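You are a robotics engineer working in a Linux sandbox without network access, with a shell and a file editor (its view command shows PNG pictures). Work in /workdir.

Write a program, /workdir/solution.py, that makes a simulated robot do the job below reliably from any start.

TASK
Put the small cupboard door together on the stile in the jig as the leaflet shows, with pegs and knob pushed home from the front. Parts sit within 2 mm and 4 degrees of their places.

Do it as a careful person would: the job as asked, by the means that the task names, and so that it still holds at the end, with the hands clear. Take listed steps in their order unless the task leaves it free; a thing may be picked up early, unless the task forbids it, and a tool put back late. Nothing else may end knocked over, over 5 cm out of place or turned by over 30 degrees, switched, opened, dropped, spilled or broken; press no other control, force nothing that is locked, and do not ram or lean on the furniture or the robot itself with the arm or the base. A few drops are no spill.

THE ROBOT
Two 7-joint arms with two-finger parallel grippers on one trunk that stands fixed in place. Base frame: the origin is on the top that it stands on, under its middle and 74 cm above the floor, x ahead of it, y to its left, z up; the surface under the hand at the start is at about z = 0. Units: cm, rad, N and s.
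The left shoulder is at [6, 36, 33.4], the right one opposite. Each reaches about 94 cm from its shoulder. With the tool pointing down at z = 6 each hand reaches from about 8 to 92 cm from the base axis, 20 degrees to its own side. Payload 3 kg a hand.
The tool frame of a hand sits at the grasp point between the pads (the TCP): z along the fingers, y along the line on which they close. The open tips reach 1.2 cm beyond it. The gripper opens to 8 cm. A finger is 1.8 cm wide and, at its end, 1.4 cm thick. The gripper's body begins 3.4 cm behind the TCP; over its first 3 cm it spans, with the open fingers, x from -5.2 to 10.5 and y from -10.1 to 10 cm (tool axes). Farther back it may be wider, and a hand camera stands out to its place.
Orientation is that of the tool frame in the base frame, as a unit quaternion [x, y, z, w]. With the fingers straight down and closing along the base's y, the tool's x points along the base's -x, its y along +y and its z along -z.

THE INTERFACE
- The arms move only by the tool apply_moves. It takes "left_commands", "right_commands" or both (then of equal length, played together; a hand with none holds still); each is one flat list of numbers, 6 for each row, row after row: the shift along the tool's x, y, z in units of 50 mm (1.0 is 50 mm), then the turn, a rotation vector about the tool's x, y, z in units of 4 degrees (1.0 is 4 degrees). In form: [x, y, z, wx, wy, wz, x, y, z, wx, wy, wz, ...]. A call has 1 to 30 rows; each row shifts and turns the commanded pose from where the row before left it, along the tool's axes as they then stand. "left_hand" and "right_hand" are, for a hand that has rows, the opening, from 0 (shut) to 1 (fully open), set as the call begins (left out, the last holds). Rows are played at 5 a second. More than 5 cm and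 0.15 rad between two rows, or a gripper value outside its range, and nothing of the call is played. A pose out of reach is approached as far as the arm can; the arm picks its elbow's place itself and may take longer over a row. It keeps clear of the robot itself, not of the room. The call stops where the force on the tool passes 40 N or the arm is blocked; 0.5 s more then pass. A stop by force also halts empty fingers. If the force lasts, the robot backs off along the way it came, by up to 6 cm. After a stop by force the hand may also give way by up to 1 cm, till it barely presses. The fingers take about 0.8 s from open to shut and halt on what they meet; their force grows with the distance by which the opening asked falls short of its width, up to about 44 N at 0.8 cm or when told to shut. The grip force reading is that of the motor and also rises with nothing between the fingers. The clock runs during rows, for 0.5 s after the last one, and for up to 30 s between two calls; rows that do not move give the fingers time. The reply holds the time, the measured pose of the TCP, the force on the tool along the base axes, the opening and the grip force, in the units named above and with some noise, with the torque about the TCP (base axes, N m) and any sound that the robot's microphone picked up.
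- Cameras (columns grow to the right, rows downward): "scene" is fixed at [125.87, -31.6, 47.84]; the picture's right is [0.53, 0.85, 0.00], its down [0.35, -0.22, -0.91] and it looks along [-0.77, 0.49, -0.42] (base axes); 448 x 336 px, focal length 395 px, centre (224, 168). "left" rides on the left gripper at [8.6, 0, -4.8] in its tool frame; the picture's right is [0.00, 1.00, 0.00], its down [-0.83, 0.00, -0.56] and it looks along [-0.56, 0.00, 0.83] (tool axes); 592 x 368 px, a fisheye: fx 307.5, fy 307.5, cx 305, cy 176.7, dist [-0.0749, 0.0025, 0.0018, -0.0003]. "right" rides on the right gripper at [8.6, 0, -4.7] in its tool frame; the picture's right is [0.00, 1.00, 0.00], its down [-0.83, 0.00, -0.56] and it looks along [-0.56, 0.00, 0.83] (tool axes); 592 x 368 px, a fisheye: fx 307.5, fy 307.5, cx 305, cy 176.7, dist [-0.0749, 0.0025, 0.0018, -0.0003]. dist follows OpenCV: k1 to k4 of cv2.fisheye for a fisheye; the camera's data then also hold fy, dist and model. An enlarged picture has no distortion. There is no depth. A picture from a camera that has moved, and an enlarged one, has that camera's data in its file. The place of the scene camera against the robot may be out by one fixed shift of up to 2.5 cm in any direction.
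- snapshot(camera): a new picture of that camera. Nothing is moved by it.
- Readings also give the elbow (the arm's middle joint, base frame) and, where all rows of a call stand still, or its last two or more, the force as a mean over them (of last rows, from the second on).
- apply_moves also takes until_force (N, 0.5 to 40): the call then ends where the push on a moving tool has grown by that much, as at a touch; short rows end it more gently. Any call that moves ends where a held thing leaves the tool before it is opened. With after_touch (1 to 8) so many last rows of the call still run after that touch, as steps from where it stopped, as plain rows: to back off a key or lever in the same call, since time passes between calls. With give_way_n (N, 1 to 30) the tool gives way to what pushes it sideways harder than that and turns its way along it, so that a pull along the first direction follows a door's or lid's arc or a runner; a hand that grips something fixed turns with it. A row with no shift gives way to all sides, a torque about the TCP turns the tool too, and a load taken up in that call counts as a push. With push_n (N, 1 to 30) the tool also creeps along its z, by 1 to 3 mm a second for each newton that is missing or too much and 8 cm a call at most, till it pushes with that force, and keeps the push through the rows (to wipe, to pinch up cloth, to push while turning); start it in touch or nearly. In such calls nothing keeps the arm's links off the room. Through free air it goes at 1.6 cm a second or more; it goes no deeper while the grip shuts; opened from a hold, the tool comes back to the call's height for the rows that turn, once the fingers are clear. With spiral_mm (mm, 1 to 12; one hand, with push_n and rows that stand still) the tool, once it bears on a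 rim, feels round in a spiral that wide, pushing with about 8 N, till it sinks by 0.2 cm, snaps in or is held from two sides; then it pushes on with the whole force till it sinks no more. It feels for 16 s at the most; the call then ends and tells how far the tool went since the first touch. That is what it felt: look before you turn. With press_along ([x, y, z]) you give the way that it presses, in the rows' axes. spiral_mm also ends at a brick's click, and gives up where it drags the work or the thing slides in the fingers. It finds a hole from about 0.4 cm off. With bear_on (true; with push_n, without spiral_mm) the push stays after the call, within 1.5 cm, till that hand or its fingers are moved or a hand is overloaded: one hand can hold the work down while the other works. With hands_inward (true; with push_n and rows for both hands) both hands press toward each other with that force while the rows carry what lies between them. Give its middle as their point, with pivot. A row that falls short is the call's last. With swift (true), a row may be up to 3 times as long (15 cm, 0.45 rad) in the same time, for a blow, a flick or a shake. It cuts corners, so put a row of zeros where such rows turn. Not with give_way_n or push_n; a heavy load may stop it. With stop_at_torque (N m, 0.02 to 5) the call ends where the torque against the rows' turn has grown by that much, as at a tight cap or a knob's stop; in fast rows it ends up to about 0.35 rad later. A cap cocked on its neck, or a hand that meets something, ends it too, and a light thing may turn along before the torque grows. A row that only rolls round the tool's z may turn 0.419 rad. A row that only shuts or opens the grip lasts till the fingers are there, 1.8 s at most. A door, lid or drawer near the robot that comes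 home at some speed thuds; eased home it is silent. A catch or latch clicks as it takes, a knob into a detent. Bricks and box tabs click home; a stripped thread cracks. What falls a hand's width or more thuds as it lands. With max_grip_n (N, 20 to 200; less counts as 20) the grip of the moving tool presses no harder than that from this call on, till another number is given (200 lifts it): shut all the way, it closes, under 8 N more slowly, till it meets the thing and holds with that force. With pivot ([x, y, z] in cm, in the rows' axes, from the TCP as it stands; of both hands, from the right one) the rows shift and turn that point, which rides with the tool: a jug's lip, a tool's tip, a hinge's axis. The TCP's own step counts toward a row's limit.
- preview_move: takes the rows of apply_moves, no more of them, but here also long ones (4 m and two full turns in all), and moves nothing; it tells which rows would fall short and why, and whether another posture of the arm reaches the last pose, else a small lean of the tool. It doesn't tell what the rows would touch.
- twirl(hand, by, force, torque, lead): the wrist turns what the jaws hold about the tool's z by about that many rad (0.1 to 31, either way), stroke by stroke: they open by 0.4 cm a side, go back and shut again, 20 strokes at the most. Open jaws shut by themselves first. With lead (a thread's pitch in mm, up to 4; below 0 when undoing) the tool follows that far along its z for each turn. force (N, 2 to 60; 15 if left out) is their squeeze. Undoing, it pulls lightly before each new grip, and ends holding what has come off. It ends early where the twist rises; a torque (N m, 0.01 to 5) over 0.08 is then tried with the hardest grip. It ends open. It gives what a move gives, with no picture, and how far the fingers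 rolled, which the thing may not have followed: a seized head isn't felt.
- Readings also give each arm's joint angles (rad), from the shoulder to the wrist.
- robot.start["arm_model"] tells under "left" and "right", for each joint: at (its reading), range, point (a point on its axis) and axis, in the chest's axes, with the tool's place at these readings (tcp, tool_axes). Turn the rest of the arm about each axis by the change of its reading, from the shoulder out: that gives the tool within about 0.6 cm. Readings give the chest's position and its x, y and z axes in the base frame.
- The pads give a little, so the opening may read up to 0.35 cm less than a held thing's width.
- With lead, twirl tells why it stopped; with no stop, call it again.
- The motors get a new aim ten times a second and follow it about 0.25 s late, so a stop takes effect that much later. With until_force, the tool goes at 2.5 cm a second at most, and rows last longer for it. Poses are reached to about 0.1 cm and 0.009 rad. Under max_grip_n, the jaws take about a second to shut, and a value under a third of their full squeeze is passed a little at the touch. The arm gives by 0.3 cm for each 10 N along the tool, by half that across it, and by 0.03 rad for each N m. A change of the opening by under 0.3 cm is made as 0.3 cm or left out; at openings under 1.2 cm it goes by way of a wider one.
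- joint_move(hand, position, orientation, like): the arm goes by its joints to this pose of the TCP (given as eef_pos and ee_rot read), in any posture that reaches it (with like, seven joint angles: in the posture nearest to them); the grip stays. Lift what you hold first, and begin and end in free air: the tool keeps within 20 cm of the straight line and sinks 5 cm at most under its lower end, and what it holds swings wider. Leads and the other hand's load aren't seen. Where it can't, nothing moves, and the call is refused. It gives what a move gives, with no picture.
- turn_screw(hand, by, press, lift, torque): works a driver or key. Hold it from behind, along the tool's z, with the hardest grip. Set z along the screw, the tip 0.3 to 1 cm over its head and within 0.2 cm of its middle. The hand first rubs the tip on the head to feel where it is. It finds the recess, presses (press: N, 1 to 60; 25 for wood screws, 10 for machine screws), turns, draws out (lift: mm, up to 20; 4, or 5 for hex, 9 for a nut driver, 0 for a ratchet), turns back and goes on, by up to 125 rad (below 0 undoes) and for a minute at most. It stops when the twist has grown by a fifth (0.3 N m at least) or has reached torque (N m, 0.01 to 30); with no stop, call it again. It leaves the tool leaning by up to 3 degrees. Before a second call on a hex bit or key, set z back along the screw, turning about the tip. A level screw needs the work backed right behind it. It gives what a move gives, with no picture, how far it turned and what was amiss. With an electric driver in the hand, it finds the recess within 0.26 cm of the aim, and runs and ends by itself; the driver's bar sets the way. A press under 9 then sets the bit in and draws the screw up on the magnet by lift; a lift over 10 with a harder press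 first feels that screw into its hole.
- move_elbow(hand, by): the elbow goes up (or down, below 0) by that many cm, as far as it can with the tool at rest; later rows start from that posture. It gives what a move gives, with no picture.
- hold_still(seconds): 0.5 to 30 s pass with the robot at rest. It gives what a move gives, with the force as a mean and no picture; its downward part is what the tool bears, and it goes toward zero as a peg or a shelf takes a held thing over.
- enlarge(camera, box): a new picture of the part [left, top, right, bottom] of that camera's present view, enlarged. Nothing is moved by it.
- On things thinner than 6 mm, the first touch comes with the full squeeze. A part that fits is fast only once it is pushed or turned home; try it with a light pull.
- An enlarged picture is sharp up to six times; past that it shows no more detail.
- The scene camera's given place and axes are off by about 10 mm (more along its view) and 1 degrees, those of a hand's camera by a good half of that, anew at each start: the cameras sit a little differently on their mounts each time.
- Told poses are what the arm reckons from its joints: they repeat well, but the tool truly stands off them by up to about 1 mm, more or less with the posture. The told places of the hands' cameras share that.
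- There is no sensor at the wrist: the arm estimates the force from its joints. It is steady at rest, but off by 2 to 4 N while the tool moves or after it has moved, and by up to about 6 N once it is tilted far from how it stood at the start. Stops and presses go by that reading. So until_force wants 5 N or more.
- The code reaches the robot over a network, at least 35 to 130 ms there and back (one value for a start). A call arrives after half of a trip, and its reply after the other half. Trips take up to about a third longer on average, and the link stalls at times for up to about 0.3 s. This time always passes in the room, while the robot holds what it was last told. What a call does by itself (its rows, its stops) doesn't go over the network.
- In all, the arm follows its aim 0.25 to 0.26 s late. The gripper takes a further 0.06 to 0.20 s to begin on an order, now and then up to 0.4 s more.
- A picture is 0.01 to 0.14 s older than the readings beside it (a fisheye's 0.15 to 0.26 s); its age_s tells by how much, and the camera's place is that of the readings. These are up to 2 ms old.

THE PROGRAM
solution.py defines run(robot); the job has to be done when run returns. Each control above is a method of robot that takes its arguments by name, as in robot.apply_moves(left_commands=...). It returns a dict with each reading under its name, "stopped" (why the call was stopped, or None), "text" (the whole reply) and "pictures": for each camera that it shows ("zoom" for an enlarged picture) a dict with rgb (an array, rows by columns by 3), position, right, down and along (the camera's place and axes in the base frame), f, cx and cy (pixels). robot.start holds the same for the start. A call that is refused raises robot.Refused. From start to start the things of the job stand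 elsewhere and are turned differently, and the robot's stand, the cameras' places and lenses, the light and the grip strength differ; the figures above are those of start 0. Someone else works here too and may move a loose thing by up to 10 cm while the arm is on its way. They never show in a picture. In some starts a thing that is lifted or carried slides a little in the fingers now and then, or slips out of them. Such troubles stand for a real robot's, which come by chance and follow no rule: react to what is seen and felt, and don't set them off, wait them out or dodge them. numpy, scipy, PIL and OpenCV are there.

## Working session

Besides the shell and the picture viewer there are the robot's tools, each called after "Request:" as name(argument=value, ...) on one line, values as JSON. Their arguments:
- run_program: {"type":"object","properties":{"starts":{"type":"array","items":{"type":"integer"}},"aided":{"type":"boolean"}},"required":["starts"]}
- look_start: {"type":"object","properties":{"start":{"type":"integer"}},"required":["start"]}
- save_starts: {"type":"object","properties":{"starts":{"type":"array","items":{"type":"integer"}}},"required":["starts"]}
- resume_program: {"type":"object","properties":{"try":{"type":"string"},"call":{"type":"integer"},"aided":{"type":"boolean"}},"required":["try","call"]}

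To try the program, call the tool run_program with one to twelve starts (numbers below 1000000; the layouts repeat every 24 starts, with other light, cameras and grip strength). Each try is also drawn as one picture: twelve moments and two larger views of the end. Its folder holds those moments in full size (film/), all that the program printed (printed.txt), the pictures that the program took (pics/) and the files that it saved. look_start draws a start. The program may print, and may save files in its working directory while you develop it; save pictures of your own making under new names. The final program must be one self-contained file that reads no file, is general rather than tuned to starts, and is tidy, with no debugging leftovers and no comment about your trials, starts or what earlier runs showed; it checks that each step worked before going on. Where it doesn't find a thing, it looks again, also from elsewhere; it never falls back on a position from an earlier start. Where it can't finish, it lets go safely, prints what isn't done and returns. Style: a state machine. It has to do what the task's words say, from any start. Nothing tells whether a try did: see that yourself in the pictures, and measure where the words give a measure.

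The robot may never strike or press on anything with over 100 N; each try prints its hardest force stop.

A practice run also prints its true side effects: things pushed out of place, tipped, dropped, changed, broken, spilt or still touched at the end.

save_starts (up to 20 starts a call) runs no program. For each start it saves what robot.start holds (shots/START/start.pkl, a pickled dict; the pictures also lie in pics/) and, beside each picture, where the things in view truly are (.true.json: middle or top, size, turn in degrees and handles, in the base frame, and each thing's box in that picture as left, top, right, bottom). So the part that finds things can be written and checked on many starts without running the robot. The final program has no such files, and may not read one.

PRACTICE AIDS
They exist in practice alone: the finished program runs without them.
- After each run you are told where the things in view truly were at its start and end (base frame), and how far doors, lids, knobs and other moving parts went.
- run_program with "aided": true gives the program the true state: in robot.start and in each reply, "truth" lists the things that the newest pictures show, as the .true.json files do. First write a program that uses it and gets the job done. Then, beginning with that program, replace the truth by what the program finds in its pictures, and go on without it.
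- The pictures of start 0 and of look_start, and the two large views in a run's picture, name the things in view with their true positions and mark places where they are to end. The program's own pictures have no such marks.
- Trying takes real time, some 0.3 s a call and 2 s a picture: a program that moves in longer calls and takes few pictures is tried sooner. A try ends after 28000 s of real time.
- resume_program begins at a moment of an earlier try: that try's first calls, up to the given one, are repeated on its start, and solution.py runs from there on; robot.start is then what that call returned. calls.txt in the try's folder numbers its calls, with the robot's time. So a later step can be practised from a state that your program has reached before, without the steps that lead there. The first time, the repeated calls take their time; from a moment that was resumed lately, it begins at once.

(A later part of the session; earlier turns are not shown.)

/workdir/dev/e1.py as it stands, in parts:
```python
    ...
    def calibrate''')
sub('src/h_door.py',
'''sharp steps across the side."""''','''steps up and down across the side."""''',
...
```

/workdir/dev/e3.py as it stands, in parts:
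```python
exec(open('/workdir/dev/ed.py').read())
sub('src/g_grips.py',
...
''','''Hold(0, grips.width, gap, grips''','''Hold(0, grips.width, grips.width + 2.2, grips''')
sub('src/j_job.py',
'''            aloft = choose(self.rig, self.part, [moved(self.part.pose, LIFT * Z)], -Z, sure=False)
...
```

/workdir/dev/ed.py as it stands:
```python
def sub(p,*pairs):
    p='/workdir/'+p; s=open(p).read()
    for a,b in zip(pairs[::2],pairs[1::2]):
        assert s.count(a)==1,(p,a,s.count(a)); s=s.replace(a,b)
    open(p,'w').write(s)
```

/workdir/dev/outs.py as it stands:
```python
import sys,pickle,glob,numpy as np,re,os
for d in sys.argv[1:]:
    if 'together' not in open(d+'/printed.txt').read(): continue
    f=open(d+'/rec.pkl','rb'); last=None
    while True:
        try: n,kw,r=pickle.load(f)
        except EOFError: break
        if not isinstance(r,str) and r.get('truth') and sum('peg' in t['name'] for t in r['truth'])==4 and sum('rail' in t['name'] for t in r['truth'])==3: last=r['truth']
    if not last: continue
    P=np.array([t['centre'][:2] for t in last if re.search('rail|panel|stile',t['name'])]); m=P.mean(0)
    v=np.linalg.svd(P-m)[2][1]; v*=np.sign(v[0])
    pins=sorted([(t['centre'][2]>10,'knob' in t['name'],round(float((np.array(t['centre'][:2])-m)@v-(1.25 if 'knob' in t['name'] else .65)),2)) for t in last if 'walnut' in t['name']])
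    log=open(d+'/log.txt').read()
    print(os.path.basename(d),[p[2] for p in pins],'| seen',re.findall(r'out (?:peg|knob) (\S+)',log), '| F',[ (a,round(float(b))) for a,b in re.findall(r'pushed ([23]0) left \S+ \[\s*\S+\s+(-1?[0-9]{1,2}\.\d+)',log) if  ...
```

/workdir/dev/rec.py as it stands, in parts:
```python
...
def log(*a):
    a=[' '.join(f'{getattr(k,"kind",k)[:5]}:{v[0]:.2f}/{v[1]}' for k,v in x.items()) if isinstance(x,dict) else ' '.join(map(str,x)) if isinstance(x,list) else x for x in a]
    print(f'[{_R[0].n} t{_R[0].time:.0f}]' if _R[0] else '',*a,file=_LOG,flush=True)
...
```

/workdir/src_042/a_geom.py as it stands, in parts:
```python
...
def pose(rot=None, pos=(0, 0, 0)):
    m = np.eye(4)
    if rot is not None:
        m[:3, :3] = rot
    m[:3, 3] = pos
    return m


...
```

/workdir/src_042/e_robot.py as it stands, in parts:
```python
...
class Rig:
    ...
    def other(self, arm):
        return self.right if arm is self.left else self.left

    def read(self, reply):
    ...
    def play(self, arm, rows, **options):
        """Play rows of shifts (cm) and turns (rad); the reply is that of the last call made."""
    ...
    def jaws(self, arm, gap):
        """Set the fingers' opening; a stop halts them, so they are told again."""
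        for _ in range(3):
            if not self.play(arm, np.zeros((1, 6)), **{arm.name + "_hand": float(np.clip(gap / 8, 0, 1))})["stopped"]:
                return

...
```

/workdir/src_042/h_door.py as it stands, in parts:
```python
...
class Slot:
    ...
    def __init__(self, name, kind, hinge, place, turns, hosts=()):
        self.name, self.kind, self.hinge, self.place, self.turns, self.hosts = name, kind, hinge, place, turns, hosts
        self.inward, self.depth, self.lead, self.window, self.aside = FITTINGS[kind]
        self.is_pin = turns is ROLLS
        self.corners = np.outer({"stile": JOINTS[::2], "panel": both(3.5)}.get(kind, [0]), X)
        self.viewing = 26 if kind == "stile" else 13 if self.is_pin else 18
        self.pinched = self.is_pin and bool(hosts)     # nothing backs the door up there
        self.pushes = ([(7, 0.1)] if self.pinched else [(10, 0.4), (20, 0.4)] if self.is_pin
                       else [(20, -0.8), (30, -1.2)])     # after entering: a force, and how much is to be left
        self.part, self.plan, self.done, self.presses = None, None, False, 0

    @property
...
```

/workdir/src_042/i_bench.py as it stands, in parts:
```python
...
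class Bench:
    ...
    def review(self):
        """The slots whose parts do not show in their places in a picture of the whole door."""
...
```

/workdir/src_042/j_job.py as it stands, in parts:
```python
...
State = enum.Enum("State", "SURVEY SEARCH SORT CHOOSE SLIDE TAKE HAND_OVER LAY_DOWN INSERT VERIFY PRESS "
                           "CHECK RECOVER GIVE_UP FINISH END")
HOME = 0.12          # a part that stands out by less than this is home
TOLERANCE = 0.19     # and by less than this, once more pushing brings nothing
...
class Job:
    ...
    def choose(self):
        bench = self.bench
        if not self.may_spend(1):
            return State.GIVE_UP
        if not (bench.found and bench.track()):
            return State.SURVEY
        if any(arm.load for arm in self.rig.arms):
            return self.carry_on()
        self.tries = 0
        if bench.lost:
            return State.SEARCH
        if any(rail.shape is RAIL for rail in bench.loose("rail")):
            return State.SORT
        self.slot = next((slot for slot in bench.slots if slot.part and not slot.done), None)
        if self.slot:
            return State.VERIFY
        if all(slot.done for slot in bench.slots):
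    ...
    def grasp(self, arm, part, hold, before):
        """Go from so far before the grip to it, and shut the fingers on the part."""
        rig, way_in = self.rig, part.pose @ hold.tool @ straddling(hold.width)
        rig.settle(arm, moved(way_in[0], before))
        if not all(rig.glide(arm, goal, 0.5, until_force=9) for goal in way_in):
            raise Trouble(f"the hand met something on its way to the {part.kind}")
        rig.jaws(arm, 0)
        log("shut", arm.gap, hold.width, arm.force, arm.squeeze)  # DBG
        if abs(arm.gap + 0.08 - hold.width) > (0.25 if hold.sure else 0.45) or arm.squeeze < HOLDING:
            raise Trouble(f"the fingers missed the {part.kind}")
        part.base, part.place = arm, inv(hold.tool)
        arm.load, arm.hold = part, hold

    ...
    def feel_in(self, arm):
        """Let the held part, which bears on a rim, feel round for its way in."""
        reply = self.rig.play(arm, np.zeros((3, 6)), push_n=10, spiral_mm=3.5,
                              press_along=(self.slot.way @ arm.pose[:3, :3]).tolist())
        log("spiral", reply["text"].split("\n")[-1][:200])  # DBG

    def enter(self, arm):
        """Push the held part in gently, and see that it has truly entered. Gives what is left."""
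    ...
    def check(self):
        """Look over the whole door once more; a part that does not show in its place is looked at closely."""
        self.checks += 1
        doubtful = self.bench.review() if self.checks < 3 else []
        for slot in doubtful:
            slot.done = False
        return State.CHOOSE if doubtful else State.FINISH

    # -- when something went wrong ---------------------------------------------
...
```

```bash
cd /workdir && python3 - <<'E'
exec(open('dev/ed.py').read())
sub('src/h_door.py',
"        self.part, self.plan, self.done, self.presses = None, None, False, 0\n",
"        self.part, self.plan, self.presses = None, None, 0\n        self.done, self.shaken = False, False     # seen home; and since then worked upon through a neighbour\n")
sub('src/j_job.py',
"HOME = 0.12          #","HOME = 0.10          #",
"""        rig.jaws(arm, 0)
        rig.read(rig.robot.hold_still(seconds=0.7))
        log("pinched",""","""        for other in self.bench.slots:
            other.shaken = other.pinched and other.done
        rig.jaws(arm, 0)
        rig.read(rig.robot.hold_still(seconds=0.7))
        log("pinched",""",
'''        """Look over the whole door once more; a part that does not show in its place is looked at closely."""
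        self.checks += 1
        doubtful = self.bench.review() if self.checks < 3 else []
        for slot in doubtful:
            slot.done = False
        return State.CHOOSE if doubtful else State.FINISH
''','''        """Look closely once more at the pins that were shaken, and at what looks amiss in a view of the whole door."""
        self.checks += 1
        if self.checks > 5:
            return State.FINISH
        doubtful = [slot for slot in self.bench.slots if slot.shaken] or self.bench.review()
        for slot in doubtful:
            slot.done, slot.shaken, slot.presses = False, False, 0
        return State.CHOOSE if doubtful else State.FINISH
''',
'''        reply = self.rig.play(arm, np.zeros((3, 6)), push_n=10, spiral_mm=3.5,
                              press_along=(self.slot.way @ arm.pose[:3, :3]).tolist())
        log("spiral", reply["text"].split("\\n")[-1][:200])  # DBG
''','''        self.rig.play(arm, np.zeros((3, 6)), push_n=10, spiral_mm=3.5,
                      press_along=(self.slot.way @ arm.pose[:3, :3]).tolist())
        log("spiral")  # DBG
''')
E
dev/build.sh; cat src/a_geom.py | head -40; cat dev/rec.py
```

```text
2904 solution.py
import collections
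import contextlib
import enum
import functools
import itertools
import math

import cv2
import numpy as np
from scipy import ndimage
from scipy.sparse.csgraph import dijkstra
from scipy.spatial.transform import Rotation

# ----------------------------------------------------------------------------
# Geometry helpers (cm, rad; poses are 4 x 4 matrices)
# ----------------------------------------------------------------------------
X, Y, Z = np.eye(3)
DEG = math.pi / 180
inv = np.linalg.inv
norm = np.linalg.norm


def pose(rot=None, pos=(0, 0, 0)):
    m = np.eye(4)
    if rot is not None:
        m[:3, :3] = rot
    m[:3, 3] = pos
    return m


def shift(x=0.0, y=0.0, z=0.0):
    return pose(None, (x, y, z))


def turn(axis, angle):
    return pose(Rotation.from_rotvec(np.asarray(axis, float) * angle).as_matrix())


def twist(v):
    """Pose from three shifts and a rotation vector, or poses from rows of them."""


import pickle, time as _time, os
np.set_printoptions(precision=3, suppress=True, linewidth=200)
_R=[None]; _LOG=open('log.txt','w'); _K=[0]
def log(*a):
    a=[' '.join(f'{getattr(k,"kind",k)[:5]}:{v[0]:.2f}/{v[1]}' for k,v in x.items()) if isinstance(x,dict) else ' '.join(map(str,x)) if isinstance(x,list) else x for x in a]
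    print(f'[{_R[0].n} t{_R[0].time:.0f}]' if _R[0] else '',*a,file=_LOG,flush=True)
def _draw(v,bodies):
    im=v.rgb[...,::-1].copy(); scr=boxes_of(bodies)
    for k,b in enumerate(bodies):
        pts,n=v.outline(b,scr,500)
        if len(pts):
            for p in v.project(carry(b.pose,pts))[0]: im[int(p[1]+.5),int(p[0]+.5)]=[(0,255,0),(0,0,255),(255,0,255),(0,255,255)][k%4]
    return im
def keep(views,bodies,tag):
    os.makedirs('k',exist_ok=True); _K[0]+=1; n=_R[0].n if _R[0] else _K[0]
    ims=[_draw(v,bodies) for v in views]; h=max(i.shape[0] for i in ims)
    cv2.imwrite(f'k/{n:04d}_{tag}.jpg',np.hstack([np.pad(i,((0,h-i.shape[0]),(0,0),(0,0))) for i in ims]),[1,92])
    pickle.dump(([(v.rgb,v.pose,v.f,v.centre) for v in views],[(b.kind,b.pose) for b in bodies]),open(f'k/{n:04d}_{tag}.pkl','wb'))
def _pack(r):
    r=dict(r); r['pictures']={c:{**p,'rgb':cv2.imencode('.png',p['rgb'])[1].tobytes()} for c,p in r.get('pictures',{}).items()}
    return r
class Rec:
    def __init__(s,robot):
        s.r=robot; s.start=robot.start; s.Refused=robot.Refused; s.f=open('rec.pkl','wb'); pickle.dump(('start',{},_pack(robot.start)),s.f); s.n=0; s.truth=robot.start.get('truth'); s.time=0; _R[0]=s
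    def __getattr__(s,name):
        def call(**kw):
            s.n+=1
            try: r=getattr(s.r,name)(**kw)
            except s.Refused as e:
                log('   [refused]',name,e); pickle.dump((name,kw,str(e)),s.f); s.f.flush(); raise
            pickle.dump((name,kw,_pack(r)),s.f); s.f.flush()
            s.time=r.get('time',s.time)
            if r.get('truth'): s.truth=r['truth']
            if r['stopped'] and 'as was asked' not in r['stopped']: log(f'   [{name} stopped]',r['stopped'][:85])
            if 'heard:' in r.get('text',''): log('   [sound]',r['text'].split('heard:')[1].split('\n')[0])
            return r
        return call
def _named():
    G=globals(); N={k:v for k,v in G.items() if not k.startswith('_') and isinstance(v,(type,list,Shape))}
    for k,(sh,g) in Part.KINDS.items(): N['grips '+k]=g
    return N
def checkpoint(job):
    ids={id(v):k for k,v in _named().items()}; ids[id(job.rig.robot)]='robot'; ids[id(job.bench.views)]='views'
    class P(pickle.Pickler):
        def persistent_id(s,o): return ids.get(id(o))
    os.makedirs('ck',exist_ok=True); P(open(f'ck/{_R[0].n:04d}.pkl','wb')).dump((_R[0].n,job))
def restored(robot,path='/workdir/dev/resume.pkl'):
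    N={**_named(),'robot':robot,'views':[]}
    class U(pickle.Unpickler):
        def persistent_load(s,k): return N[k]
    n,job=U(open(path,'rb')).load()
    if _R[0]: _R[0].n=n
    job.rig.read(robot.start); return job
_run=run
def run(robot):
    t=_time.time()
    try: _run(Rec(robot))
    except Trouble as e: log('TROUBLE',e); print('TROUBLE',e)
    finally: print('real',round(_time.time()-t),'cpu',round(_time.process_time()))
```

Request:
run_program(starts=[1032,1033,1034,1035,1036,1037,1038,1039,1040,1041,1042,1043], aided=true)

```text
start 1032: the program ran to its end; ended at 995 s after 621 calls; force stops 0; side effects: none; picture: runs/043_start1032/film.png
truly, at the start (base frame, cm): knob stile middle [58.3, 11.7, 3.0], turned 135.0 degrees; end rail middle [83.5, -5.2, 2.4], turned -178.0 degrees; middle rail middle [78.7, -0.8, 8.3], turned -57.0 degrees; end rail middle [49.4, -10.2, 2.4], turned -151.0 degrees; cherry door panel middle [30.1, 18.7, 6.5], turned 135.0 degrees; cherry door panel middle [24.7, 13.4, 6.5], turned 135.0 degrees; walnut peg middle [45.4, 24.9, 3.2], turned 135.0 degrees; walnut peg middle [42.2, 28.0, 3.2], turned 135.0 degrees; walnut peg middle [39.0, 31.2, 3.2], turned 135.0 degrees; walnut peg middle [35.8, 34.4, 3.2], turned 135.0 degrees; walnut door knob middle [36.2, 24.9, 3.2], turned 135.0 degrees; hinge stile middle [47.0, 0.4, 6.0], turned 135.0 degrees; door board middle [50.6, 3.9, 3.6], turned 135.0 degrees; cupboard door leaflet middle [27.8, -17.7, 13.3], turned 127.0 degrees
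truly, at the end (base frame, cm): knob stile middle [47.1, 0.3, 18.2], turned 135.0 degrees; end rail middle [40.0, 7.4, 12.1], turned -45.0 degrees; middle rail middle [47.1, 0.3, 12.1], turned -45.0 degrees; end rail middle [54.1, -6.8, 12.1], turned 135.0 degrees; cherry door panel middle [50.6, -3.2, 12.1], turned 135.0 degrees; cherry door panel middle [43.6, 3.8, 12.1], turned 135.0 degrees; walnut peg middle [54.7, -6.3, 17.9], turned 136.0 degrees; walnut peg middle [54.6, -6.3, 6.3], turned 136.0 degrees; walnut peg middle [40.5, 7.8, 17.9], turned 136.0 degrees; walnut peg middle [40.4, 7.9, 6.3], turned 138.0 degrees; walnut door knob middle [48.0, 1.2, 17.8], turned 135.0 degrees
The door is together.
real 1928 cpu 286

start 1033: the program ran to its end; ended at 935 s after 599 calls; force stops 0; side effects: none; picture: runs/043_start1033/film.png
truly, at the start (base frame, cm): knob stile middle [54.8, 8.1, 3.0], turned 135.0 degrees; end rail middle [50.6, -21.2, 2.4], turned -52.0 degrees; middle rail middle [55.6, -27.2, 2.4], turned -109.0 degrees; end rail middle [74.3, -14.1, 2.4], turned -46.0 degrees; cherry door panel middle [26.5, 15.2, 6.5], turned 135.0 degrees; cherry door panel middle [21.2, 9.9, 6.5], turned 135.0 degrees; walnut peg middle [41.8, 21.3, 3.2], turned 135.0 degrees; walnut peg middle [38.6, 24.5, 3.2], turned 135.0 degrees; walnut peg middle [35.5, 27.7, 3.2], turned 135.0 degrees; walnut peg middle [32.3, 30.9, 3.2], turned 135.0 degrees; walnut door knob middle [32.7, 21.4, 3.2], turned 135.0 degrees; hinge stile middle [43.5, -3.2, 6.0], turned 135.0 degrees; door board middle [47.0, 0.3, 3.6], turned 135.0 degrees
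truly, at the end (base frame, cm): knob stile middle [43.5, -3.1, 18.2], turned 135.0 degrees; end rail middle [50.6, -10.2, 12.1], turned 135.0 degrees; middle rail middle [43.5, -3.1, 12.1], turned -45.0 degrees; end rail middle [36.4, 3.9, 12.1], turned -45.0 degrees; cherry door panel middle [47.0, -6.7, 12.1], turned 135.0 degrees; cherry door panel middle [40.0, 0.4, 12.1], turned 135.0 degrees; walnut peg middle [51.0, -9.7, 6.3], turned 136.0 degrees; walnut peg middle [51.1, -9.7, 17.9], turned 136.0 degrees; walnut peg middle [36.9, 4.4, 6.3], turned 136.0 degrees; walnut peg middle [36.9, 4.4, 17.9], turned 138.0 degrees; walnut door knob middle [44.4, -2.2, 17.8], turned 136.0 degrees
The door is together.
real 1718 cpu 225

start 1034: the program ran to its end; ended at 887 s after 576 calls; force stops 0; side effects: none; picture: runs/043_start1034/film.png
truly, at the start (base frame, cm): knob stile middle [61.9, 29.3, 3.0], turned 135.0 degrees; end rail middle [61.2, 2.6, 2.4], turned 135.0 degrees; middle rail middle [76.4, 7.7, 2.4], turned -134.0 degrees; end rail middle [63.5, 12.4, 2.4], turned 62.0 degrees; cherry door panel middle [33.6, 36.4, 6.5], turned 135.0 degrees; cherry door panel middle [28.3, 31.1, 6.5], turned 135.0 degrees; walnut peg middle [48.9, 42.5, 3.2], turned 135.0 degrees; walnut peg middle [45.7, 45.7, 3.2], turned 135.0 degrees; walnut peg middle [42.5, 48.9, 3.2], turned 135.0 degrees; walnut peg middle [39.4, 52.1, 3.2], turned 135.0 degrees; walnut door knob middle [39.8, 42.6, 3.2], turned 135.0 degrees; hinge stile middle [50.6, 18.0, 6.0], turned 135.0 degrees; door board middle [54.1, 21.6, 3.6], turned 135.0 degrees
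truly, at the end (base frame, cm): knob stile middle [50.6, 18.0, 18.2], turned 135.0 degrees; end rail middle [57.6, 10.9, 12.1], turned 135.0 degrees; middle rail middle [50.6, 18.0, 12.1], turned 135.0 degrees; end rail middle [43.5, 25.1, 12.1], turned -45.0 degrees; cherry door panel middle [54.2, 14.5, 12.1], turned 135.0 degrees; cherry door panel middle [47.1, 21.5, 12.1], turned 135.0 degrees; walnut peg middle [58.1, 11.5, 6.3], turned 136.0 degrees; walnut peg middle [44.0, 25.6, 6.3], turned 136.0 degrees; walnut peg middle [58.2, 11.4, 17.9], turned 136.0 degrees; walnut peg middle [44.1, 25.5, 17.9], turned 135.0 degrees; walnut door knob middle [51.5, 18.9, 17.8], turned 138.0 degrees; folded orange t-shirt middle [44.4, -51.8, 3.1], turned -44.0 degrees
The door is together.
real 1701 cpu 236

start 1035: the program ran to its end; ended at 973 s after 621 calls; force stops 0; side effects: none; picture: runs/043_start1035/film.png
truly, at the start (base frame, cm): knob stile middle [54.8, 15.2, 3.0], turned 135.0 degrees; end rail middle [41.2, -6.3, 2.4], turned -133.0 degrees; middle rail middle [64.3, -13.6, 8.3], turned 11.0 degrees; end rail middle [70.0, -12.0, 2.4], turned -35.0 degrees; cherry door panel middle [26.5, 22.3, 6.5], turned 135.0 degrees; cherry door panel middle [21.2, 17.0, 6.5], turned 135.0 degrees; walnut peg middle [41.8, 28.4, 3.2], turned 135.0 degrees; walnut peg middle [38.7, 31.6, 3.2], turned 135.0 degrees; walnut peg middle [35.5, 34.7, 3.2], turned 135.0 degrees; walnut peg middle [32.3, 37.9, 3.2], turned 135.0 degrees; walnut door knob middle [32.7, 28.5, 3.2], turned 135.0 degrees; hinge stile middle [43.5, 3.9, 6.0], turned 135.0 degrees; door board middle [47.0, 7.4, 3.6], turned 135.0 degrees; cupboard door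 leaflet middle [24.3, -20.5, 13.3], turned 145.0 degrees
truly, at the end (base frame, cm): knob stile middle [43.5, 3.9, 18.2], turned 135.0 degrees; end rail middle [36.4, 11.0, 12.1], turned -45.0 degrees; middle rail middle [43.5, 3.9, 12.1], turned -45.0 degrees; end rail middle [50.5, -3.2, 12.1], turned 135.0 degrees; cherry door panel middle [47.0, 0.3, 12.1], turned 135.0 degrees; cherry door panel middle [40.0, 7.4, 12.1], turned 135.0 degrees; walnut peg middle [51.0, -2.7, 17.9], turned 137.0 degrees; walnut peg middle [51.0, -2.7, 6.3], turned 134.0 degrees; walnut peg middle [36.9, 11.5, 6.3], turned 134.0 degrees; walnut peg middle [36.9, 11.5, 17.9], turned 136.0 degrees; walnut door knob middle [44.4, 4.8, 17.8], turned 134.0 degrees
The door is together.
real 1794 cpu 267

start 1036: the program ran to its end; ended at 1086 s after 672 calls; force stops 0; side effects: none; picture: runs/043_start1036/film.png
truly, at the start (base frame, cm): knob stile middle [61.9, 29.3, 3.0], turned 135.0 degrees; end rail middle [74.3, 24.9, 2.4], turned -174.0 degrees; middle rail middle [48.7, 10.3, 4.4], turned -120.0 degrees; end rail middle [49.4, 8.8, 2.4], turned 55.0 degrees; cherry door panel middle [33.6, 36.4, 6.5], turned 135.0 degrees; cherry door panel middle [28.3, 31.1, 6.5], turned 135.0 degrees; walnut peg middle [48.9, 42.5, 3.2], turned 135.0 degrees; walnut peg middle [45.7, 45.7, 3.2], turned 135.0 degrees; walnut peg middle [42.5, 48.9, 3.2], turned 135.0 degrees; walnut peg middle [39.4, 52.1, 3.2], turned 135.0 degrees; walnut door knob middle [39.8, 42.6, 3.2], turned 135.0 degrees; hinge stile middle [50.6, 18.0, 6.0], turned 135.0 degrees; door board middle [54.1, 21.6, 3.6], turned 135.0 degrees; cupboard door leaflet middle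 [25.7, 3.0, 13.3], turned 144.0 degrees
truly, at the end (base frame, cm): knob stile middle [50.5, 18.1, 18.2], turned 135.0 degrees; end rail middle [57.6, 11.0, 12.1], turned 135.0 degrees; middle rail middle [50.5, 18.1, 12.1], turned -45.0 degrees; end rail middle [43.5, 25.1, 12.1], turned -45.0 degrees; cherry door panel middle [47.0, 21.6, 12.1], turned 135.0 degrees; cherry door panel middle [54.1, 14.5, 12.1], turned 135.0 degrees; walnut peg middle [58.1, 11.5, 17.9], turned 138.0 degrees; walnut peg middle [58.1, 11.5, 6.3], turned 136.0 degrees; walnut peg middle [44.0, 25.6, 17.9], turned 136.0 degrees; walnut peg middle [43.9, 25.6, 6.3], turned 136.0 degrees; walnut door knob middle [51.5, 19.0, 17.9], turned 135.0 degrees; folded orange t-shirt middle [44.4, -51.8, 3.1], turned -44.0 degrees
The door is together.
real 1958 cpu 299

start 1037: the program ran to its end; ended at 1009 s after 601 calls; force stops 0; side effects: none; picture: runs/043_start1037/film.png
truly, at the start (base frame, cm): knob stile middle [54.8, 8.1, 3.0], turned 135.0 degrees; end rail middle [40.2, -10.5, 2.4], turned 8.0 degrees; middle rail middle [64.7, -16.0, 5.0], turned -36.0 degrees; end rail middle [47.1, -20.7, 2.4], turned -153.0 degrees; cherry door panel middle [26.5, 15.2, 6.5], turned 135.0 degrees; cherry door panel middle [21.2, 9.9, 6.5], turned 135.0 degrees; walnut peg middle [41.8, 21.3, 3.2], turned 135.0 degrees; walnut peg middle [38.6, 24.5, 3.2], turned 135.0 degrees; walnut peg middle [35.5, 27.7, 3.2], turned 135.0 degrees; walnut peg middle [32.3, 30.9, 3.2], turned 135.0 degrees; walnut door knob middle [32.7, 21.4, 3.2], turned 135.0 degrees; hinge stile middle [43.5, -3.2, 6.0], turned 135.0 degrees; door board middle [47.0, 0.3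, 3.6], turned 135.0 degrees; cupboard door leaflet middle [29.3, -30.1, 13.3], turned 129.0 degrees
truly, at the end (base frame, cm): knob stile middle [43.5, -3.2, 18.2], turned 135.0 degrees; end rail middle [36.5, 3.9, 12.1], turned -45.0 degrees; middle rail middle [43.5, -3.1, 12.1], turned 135.0 degrees; end rail middle [50.6, -10.2, 12.1], turned 135.0 degrees; cherry door panel middle [47.1, -6.7, 12.1], turned 135.0 degrees; cherry door panel middle [40.0, 0.4, 12.1], turned 135.0 degrees; walnut peg middle [51.1, -9.8, 6.3], turned 136.0 degrees; walnut peg middle [36.9, 4.4, 6.3], turned 136.0 degrees; walnut peg middle [51.1, -9.7, 17.9], turned 132.0 degrees; walnut peg middle [36.9, 4.4, 17.9], turned 138.0 degrees; walnut door knob middle [44.5, -2.2, 17.8], turned 136.0 degrees; cupboard door leaflet middle [29.3, -30.1, 13.3], turned 129.0 degrees
The door is together.
real 1924 cpu 272

start 1038: the program ran to its end; ended at 955 s after 627 calls; force stops 0; side effects: none; picture: runs/043_start1038/film.png
truly, at the start (base frame, cm): knob stile middle [54.8, 15.2, 3.0], turned 135.0 degrees; end rail middle [58.1, -4.7, 2.4], turned 1.0 degrees; middle rail middle [78.8, -9.8, 2.4], turned 9.0 degrees; end rail middle [64.9, -1.6, 2.4], turned 36.0 degrees; cherry door panel middle [26.5, 22.3, 6.5], turned 135.0 degrees; cherry door panel middle [21.2, 17.0, 6.5], turned 135.0 degrees; walnut peg middle [41.8, 28.4, 3.2], turned 135.0 degrees; walnut peg middle [38.7, 31.6, 3.2], turned 135.0 degrees; walnut peg middle [35.5, 34.7, 3.2], turned 135.0 degrees; walnut peg middle [32.3, 37.9, 3.2], turned 135.0 degrees; walnut door knob middle [32.7, 28.5, 3.2], turned 135.0 degrees; hinge stile middle [43.5, 3.9, 6.0],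 turned 135.0 degrees; door board middle [47.0, 7.4, 3.6], turned 135.0 degrees; cupboard door leaflet middle [24.4, -20.9, 13.3], turned 122.0 degrees
truly, at the end (base frame, cm): knob stile middle [43.5, 3.9, 18.2], turned 135.0 degrees; end rail middle [36.4, 11.0, 12.1], turned -45.0 degrees; middle rail middle [43.5, 3.9, 12.1], turned -45.0 degrees; end rail middle [50.6, -3.1, 12.1], turned 135.0 degrees; cherry door panel middle [47.0, 0.4, 12.1], turned 135.0 degrees; cherry door panel middle [39.9, 7.5, 12.1], turned 135.0 degrees; walnut peg middle [36.9, 11.5, 6.3], turned 136.0 degrees; walnut peg middle [51.0, -2.7, 6.3], turned 136.0 degrees; walnut peg middle [51.1, -2.6, 17.9], turned 136.0 degrees; walnut peg middle [36.9, 11.5, 17.9], turned 136.0 degrees; walnut door knob middle [44.5, 4.8, 17.8], turned 136.0 degrees
The door is together.
real 1831 cpu 258

start 1039: the program ran to its end; ended at 955 s after 596 calls; force stops 0; side effects: none; picture: runs/043_start1039/film.png
truly, at the start (base frame, cm): knob stile middle [54.8, 8.1, 3.0], turned 135.0 degrees; end rail middle [67.9, -12.5, 8.3], turned 15.0 degrees; middle rail middle [70.4, -18.3, 2.4], turned 140.0 degrees; end rail middle [63.2, -6.1, 2.4], turned 49.0 degrees; cherry door panel middle [26.5, 15.2, 6.5], turned 135.0 degrees; cherry door panel middle [21.2, 9.9, 6.5], turned 135.0 degrees; walnut peg middle [41.8, 21.3, 3.2], turned 135.0 degrees; walnut peg middle [38.6, 24.5, 3.2], turned 135.0 degrees; walnut peg middle [35.5, 27.7, 3.2], turned 135.0 degrees; walnut peg middle [32.3, 30.9, 3.2], turned 135.0 degrees; walnut door knob middle [32.7, 21.4, 3.2], turned 135.0 degrees; hinge stile middle [43.5, -3.2, 6.0], turned 135.0 degrees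; door board middle [47.0, 0.3, 3.6], turned 135.0 degrees
truly, at the end (base frame, cm): knob stile middle [43.5, -3.2, 18.2], turned 135.0 degrees; end rail middle [50.6, -10.3, 12.1], turned 135.0 degrees; middle rail middle [43.5, -3.2, 12.1], turned 135.0 degrees; end rail middle [36.5, 3.8, 12.1], turned -45.0 degrees; cherry door panel middle [47.1, -6.8, 12.1], turned 135.0 degrees; cherry door panel middle [40.0, 0.3, 12.1], turned -45.0 degrees; walnut peg middle [51.1, -9.8, 17.9], turned 138.0 degrees; walnut peg middle [51.1, -9.8, 6.3], turned 136.0 degrees; walnut peg middle [37.0, 4.3, 6.3], turned 136.0 degrees; walnut peg middle [36.9, 4.4, 17.9], turned 138.0 degrees; walnut door knob middle [44.4, -2.3, 17.8], turned 136.0 degrees
The door is together.
real 1880 cpu 251

start 1040: the program ran to its end; ended at 1007 s after 653 calls; force stops 0; side effects: none; picture: runs/043_start1040/film.png
truly, at the start (base frame, cm): knob stile middle [51.3, 4.6, 3.0], turned 135.0 degrees; end rail middle [59.0, -24.4, 2.4], turned -140.0 degrees; middle rail middle [41.0, -19.0, 2.4], turned 17.0 degrees; end rail middle [70.8, -10.6, 2.4], turned -118.0 degrees; cherry door panel middle [23.0, 11.7, 6.5], turned 135.0 degrees; cherry door panel middle [17.7, 6.4, 6.5], turned 135.0 degrees; walnut peg middle [38.3, 17.8, 3.2], turned 135.0 degrees; walnut peg middle [35.1, 21.0, 3.2], turned 135.0 degrees; walnut peg middle [31.9, 24.1, 3.2], turned 135.0 degrees; walnut peg middle [28.7, 27.3, 3.2], turned 135.0 degrees; walnut door knob middle [29.2, 17.8, 3.2], turned 135.0 degrees; hinge stile middle [40.0, -6.7, 6.0], turned 135.0 degrees; door board middle [43.5, -3.2, 3.6], turned 135.0 degrees
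truly, at the end (base frame, cm): knob stile middle [39.9, -6.7, 18.2], turned 135.0 degrees; end rail middle [32.8, 0.4, 12.1], turned -45.0 degrees; middle rail middle [39.9, -6.7, 12.1], turned -45.0 degrees; end rail middle [47.0, -13.7, 12.1], turned 135.0 degrees; cherry door panel middle [43.4, -10.2, 12.1], turned 135.0 degrees; cherry door panel middle [36.3, -3.1, 12.1], turned 135.0 degrees; walnut peg middle [47.5, -13.3, 6.3], turned 135.0 degrees; walnut peg middle [33.3, 0.9, 6.3], turned 136.0 degrees; walnut peg middle [47.5, -13.3, 17.9], turned 138.0 degrees; walnut peg middle [33.3, 0.8, 17.9], turned 136.0 degrees; walnut door knob middle [40.8, -5.8, 17.8], turned 136.0 degrees
The door is together.
real 1893 cpu 255

start 1041: the program ran to its end; ended at 974 s after 616 calls; force stops 0; side effects: none; picture: runs/043_start1041/film.png
truly, at the start (base frame, cm): knob stile middle [54.8, 8.1, 3.0], turned 135.0 degrees; end rail middle [49.9, -23.5, 2.4], turned 9.0 degrees; middle rail middle [40.9, -11.7, 2.4], turned 43.0 degrees; end rail middle [72.0, -21.2, 2.4], turned -75.0 degrees; cherry door panel middle [26.5, 15.2, 6.5], turned 135.0 degrees; cherry door panel middle [21.2, 9.9, 6.5], turned 135.0 degrees; walnut peg middle [41.8, 21.3, 3.2], turned 135.0 degrees; walnut peg middle [38.6, 24.5, 3.2], turned 135.0 degrees; walnut peg middle [35.5, 27.7, 3.2], turned 135.0 degrees; walnut peg middle [32.3, 30.9, 3.2], turned 135.0 degrees; walnut door knob middle [32.7, 21.4, 3.2], turned 135.0 degrees; hinge stile middle [43.5, -3.2, 6.0], turned 135.0 degrees; door board middle [47.0, 0.4, 3.6], turned 135.0 degrees; cupboard door leaflet middle [27.0, -29.9, 13.3], turned 137.0 degrees
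truly, at the end (base frame, cm): knob stile middle [43.5, -3.2, 18.2], turned 135.0 degrees; end rail middle [50.6, -10.3, 12.1], turned 135.0 degrees; middle rail middle [43.5, -3.2, 12.1], turned -45.0 degrees; end rail middle [36.4, 3.9, 12.1], turned -45.0 degrees; cherry door panel middle [47.1, -6.8, 12.1], turned 135.0 degrees; cherry door panel middle [40.0, 0.3, 12.1], turned 135.0 degrees; walnut peg middle [51.1, -9.8, 6.3], turned 136.0 degrees; walnut peg middle [36.9, 4.4, 6.3], turned 136.0 degrees; walnut peg middle [51.1, -9.8, 17.9], turned 136.0 degrees; walnut peg middle [37.0, 4.4, 17.9], turned 136.0 degrees; walnut door knob middle [44.5, -2.3, 17.8], turned 136.0 degrees; cupboard door leaflet middle [27.0, -29.9, 13.3], turned 137.0 degrees
The door is together.
real 1829 cpu 267

start 1042: the program ran to its end; ended at 980 s after 635 calls; force stops 0; side effects: none; picture: runs/043_start1042/film.png
truly, at the start (base frame, cm): knob stile middle [54.8, 8.1, 3.0], turned 135.0 degrees; end rail middle [74.2, -16.8, 2.4], turned -66.0 degrees; middle rail middle [60.4, -6.9, 2.4], turned 65.0 degrees; end rail middle [81.2, -10.3, 2.4], turned -121.0 degrees; cherry door panel middle [26.5, 15.2, 6.5], turned 135.0 degrees; cherry door panel middle [21.2, 9.9, 6.5], turned 135.0 degrees; walnut peg middle [41.8, 21.3, 3.2], turned 135.0 degrees; walnut peg middle [38.6, 24.5, 3.2], turned 135.0 degrees; walnut peg middle [35.5, 27.7, 3.2], turned 135.0 degrees; walnut peg middle [32.3, 30.9, 3.2], turned 135.0 degrees; walnut door knob middle [32.7, 21.4, 3.2], turned 135.0 degrees; hinge stile middle [43.5, -3.2, 6.0], turned 135.0 degrees; door board middle [47.0, 0.3, 3.6], turned 135.0 degrees; cupboard door leaflet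 middle [19.2, -20.2, 13.3], turned 133.0 degrees
truly, at the end (base frame, cm): knob stile middle [43.6, -3.2, 18.2], turned 135.0 degrees; end rail middle [36.5, 3.9, 12.1], turned -45.0 degrees; middle rail middle [43.6, -3.2, 12.1], turned -45.0 degrees; end rail middle [50.6, -10.3, 12.1], turned 135.0 degrees; cherry door panel middle [47.1, -6.8, 12.1], turned 135.0 degrees; cherry door panel middle [40.0, 0.3, 12.1], turned 135.0 degrees; walnut peg middle [51.1, -9.8, 6.3], turned 135.0 degrees; walnut peg middle [36.9, 4.4, 6.3], turned 136.0 degrees; walnut peg middle [51.2, -9.8, 17.9], turned 136.0 degrees; walnut peg middle [37.0, 4.3, 17.9], turned 136.0 degrees; walnut door knob middle [44.5, -2.3, 17.8], turned 136.0 degrees
The door is together.
real 1804 cpu 246

start 1043: the program ran to its end; ended at 1023 s after 639 calls; force stops 0; side effects: none; picture: runs/043_start1043/film.png
truly, at the start (base frame, cm): knob stile middle [61.9, 29.3, 3.0], turned 135.0 degrees; end rail middle [47.7, 12.2, 2.4], turned -125.0 degrees; middle rail middle [74.5, 9.9, 8.3], turned 167.0 degrees; end rail middle [68.4, 16.9, 2.4], turned 55.0 degrees; cherry door panel middle [33.6, 36.4, 6.5], turned 135.0 degrees; cherry door panel middle [28.3, 31.1, 6.5], turned 135.0 degrees; walnut peg middle [48.9, 42.5, 3.2], turned 135.0 degrees; walnut peg middle [45.7, 45.7, 3.2], turned 135.0 degrees; walnut peg middle [42.5, 48.9, 3.2], turned 135.0 degrees; walnut peg middle [39.4, 52.1, 3.2], turned 135.0 degrees; walnut door knob middle [39.8, 42.6, 3.2], turned 135.0 degrees; hinge stile middle [50.6, 18.0, 6.0], turned 135.0 degrees; door board middle [54.1, 21.6, 3.6], turned 135.0 degrees; cupboard door leaflet middle [26.7,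 1.9, 13.3], turned 129.0 degrees
truly, at the end (base frame, cm): knob stile middle [50.6, 18.0, 18.2], turned 135.0 degrees; end rail middle [57.7, 10.9, 12.1], turned 135.0 degrees; middle rail middle [50.6, 18.0, 12.1], turned 135.0 degrees; end rail middle [43.5, 25.1, 12.1], turned -45.0 degrees; cherry door panel middle [54.2, 14.4, 12.1], turned 135.0 degrees; cherry door panel middle [47.1, 21.5, 12.1], turned 135.0 degrees; walnut peg middle [58.2, 11.4, 17.9], turned 138.0 degrees; walnut peg middle [58.2, 11.4, 6.3], turned 136.0 degrees; walnut peg middle [44.1, 25.5, 17.9], turned 138.0 degrees; walnut peg middle [44.0, 25.6, 6.3], turned 136.0 degrees; walnut door knob middle [51.5, 18.9, 17.8], turned 138.0 degrees; folded orange t-shirt middle [44.4, -51.8, 3.1], turned -44.0 degrees
The door is together.
real 1863 cpu 253
```

```bash
cd /workdir && export OMP_NUM_THREADS=1 && python3 dev/outs.py runs/043_* | cut -c1-220; grep -H '!!!\|stopped\|sound' runs/043_*/log.txt | cut -c1-200; df -h /workdir | tail -1
```

```text
043_start1032 [-0.03, 0.03, -0.03, 0.1, 0.03] | seen ['stile', '0.019', '0.003', '0.012', '0.025', '0.026', '0.006', '0.033'] | F []
043_start1033 [-0.0, 0.02, 0.02, 0.07, 0.05] | seen ['stile', '0.033', '0.02', '0.04', '0.044', '0.034', '0.011', '0.01'] | F []
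043_start1034 [0.04, 0.07, 0.04, 0.07, 0.02] | seen ['stile', '0.022', '0.026', '0.012', '0.001', '0.022', '0.021', '0.009'] | F []
043_start1035 [0.04, 0.05, 0.04, 0.05, 0.05] | seen ['stile', '0.016', '0.04', '0.011', '0.005', '0.033', '0.042', '0.048'] | F []
043_start1036 [-0.01, 0.06, 0.06, 0.06, 0.09] | seen ['stile', '0.013', '0.026', '0.008', '0.005', '0.037', '0.114', '0.014', '0.161', '0.001', '0.011', '0.028'] | F []
043_start1037 [-0.0, -0.0, -0.0, 0.07, 0.11] | seen ['stile', '0.013', '0.004', '0.011', '0.001', '0.022', '0.031', '0.009'] | F []
043_start1038 [-0.05, 0.07, 0.07, 0.09, 0.08] | seen ['stile', '0.015', '0.022', '0.017', '0.007', '0.042', '0.026', '0.106', '0.012', '0.035', '0.043'] | F []
043_start1039 [0.06, 0.06, 0.06, 0.06, 0.02] | seen ['stile', '0.008', '0.011', '0.01', '0.012', '0.03', '0.041', '0.004'] | F []
043_start1040 [0.02, 0.07, 0.0, 0.02, 0.01] | seen ['stile', '0.014', '0.003', '0.012', '0.004', '0.035', '0.215', '0.01', '0.142', '0.008', '0.018', '0.022'] | F []
043_start1041 [0.06, 0.06, 0.06, 0.13, 0.09] | seen ['stile', '0.002', '-0.0', '0.012', '0.006', '0.047', '0.076', '0.067'] | F []
043_start1042 [-0.01, 0.05, -0.01, 0.12, 0.06] | seen ['stile', '0.024', '0.015', '0.012', '0.049', '0.046', '0.149', '0.012', '0.204', '0.035', '0.013', '0.051'] | F []
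043_start1043 [0.06, 0.06, 0.06, 0.06, 0.02] | seen ['stile', '0.022', '0.007', '0.008', '0.002', '0.039', '0.039', '0.054'] | F []
runs/043_start1034/log.txt:[343 t540] !!! trouble in TAKE no clear way for the left arm
runs/043_start1043/log.txt:[231 t400] !!! trouble in INSERT the panel does not go in
/dev/vda        252G   40G   42G  49% /
```

View /workdir/runs/043_start1036/film.png

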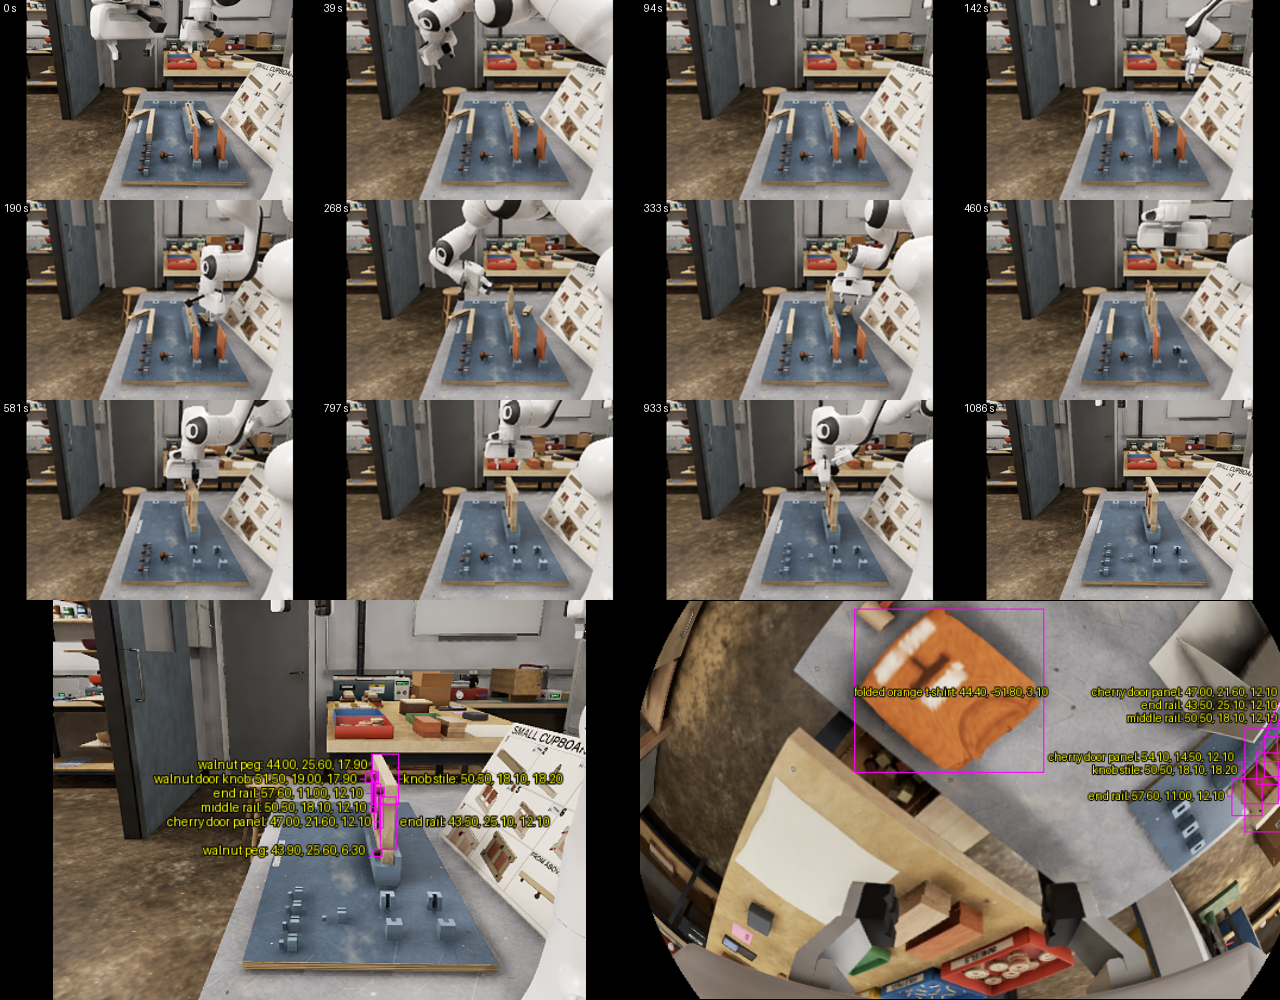

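```bash
cd /workdir && python3 - <<'E'
exec(open('dev/ed.py').read())
sub('src/j_job.py',
"""        for other in self.bench.slots:
            other.shaken = other.pinched and other.done
        rig.jaws(arm, 0)
""","""        rig.jaws(arm, 0)
""",
"""                return State.SURVEY
            (self.pinch_home if""","""                return State.SURVEY
            for other in self.bench.slots:
                other.shaken = other.is_pin and other.done
            (self.pinch_home if""")
sub('src/h_door.py',"# seen home; and since then worked upon through a neighbour","# seen home; and jarred since then by work on another part")
E
dev/build.sh; grep -L together runs/038_*/printed.txt; for f in $(grep -L together runs/038_*/printed.txt); do d=$(dirname $f); cat $f; grep '!!!\|found\|sound\|=====' $d/log.txt | cut -c1-170 | head -60; done
```

```text
2904 solution.py
runs/038_start96/printed.txt
Not done: end rail, panel, panel, knob stile, peg, peg, peg, peg, knob (no hand can get at the rail)
real 848 cpu 173
[30 t50] found rail [-29.697 -16.922   2.417   1.469   0.654   0.643]
[30 t50] found rail [-9.114 10.818  2.478  1.089 -1.403 -1.417]
[30 t50] found rail [-23.201 -16.607   8.339   0.003   0.003  -0.191]
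[56 t125] ===== lay rail right 5.9 False x [0.259 0.966 0.   ] z [ 0.184 -0.049 -0.982] at [-33.518   0.068   3.523]
[68 t169]    [sound]  thud
[68 t169] !!! trouble in LAY_DOWN the right arm was stopped on its way: stopped (right hand): the held thing left the tool; the commanded pose is now the measured one
[101 t222] found rail [-32.678 -18.048   2.734   0.718   1.617  -0.093]
[107 t238] ===== middle rail left 1.0 True x [-0.    -0.965  0.264] z [ 0.001 -0.264 -0.965] at [-0.007  5.049 15.938]
[148 t297] ===== end rail right 2.8 True x [ 0.    -0.711 -0.703] z [ 0.001  0.703 -0.711] at [-10.007   4.351  15.933]
[187 t357] !!! trouble in CHOOSE no hand can get at the rail
[192 t370] !!! trouble in CHOOSE no hand can get at the rail
[194 t375] !!! trouble in CHOOSE no hand can get at the rail
[196 t380] !!! trouble in CHOOSE no hand can get at the rail
[198 t385] !!! trouble in CHOOSE no hand can get at the rail
[200 t390] !!! trouble in CHOOSE no hand can get at the rail
[202 t395] !!! trouble in CHOOSE no hand can get at the rail
[204 t400] !!! trouble in CHOOSE no hand can get at the rail
[206 t405] !!! trouble in CHOOSE no hand can get at the rail
[208 t411] !!! trouble in CHOOSE no hand can get at the rail
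[210 t416] !!! trouble in CHOOSE no hand can get at the rail
[212 t421] !!! trouble in CHOOSE no hand can get at the rail
[214 t426] !!! trouble in CHOOSE no hand can get at the rail
[216 t432] !!! trouble in CHOOSE no hand can get at the rail
[218 t437] !!! trouble in CHOOSE no hand can get at the rail
```

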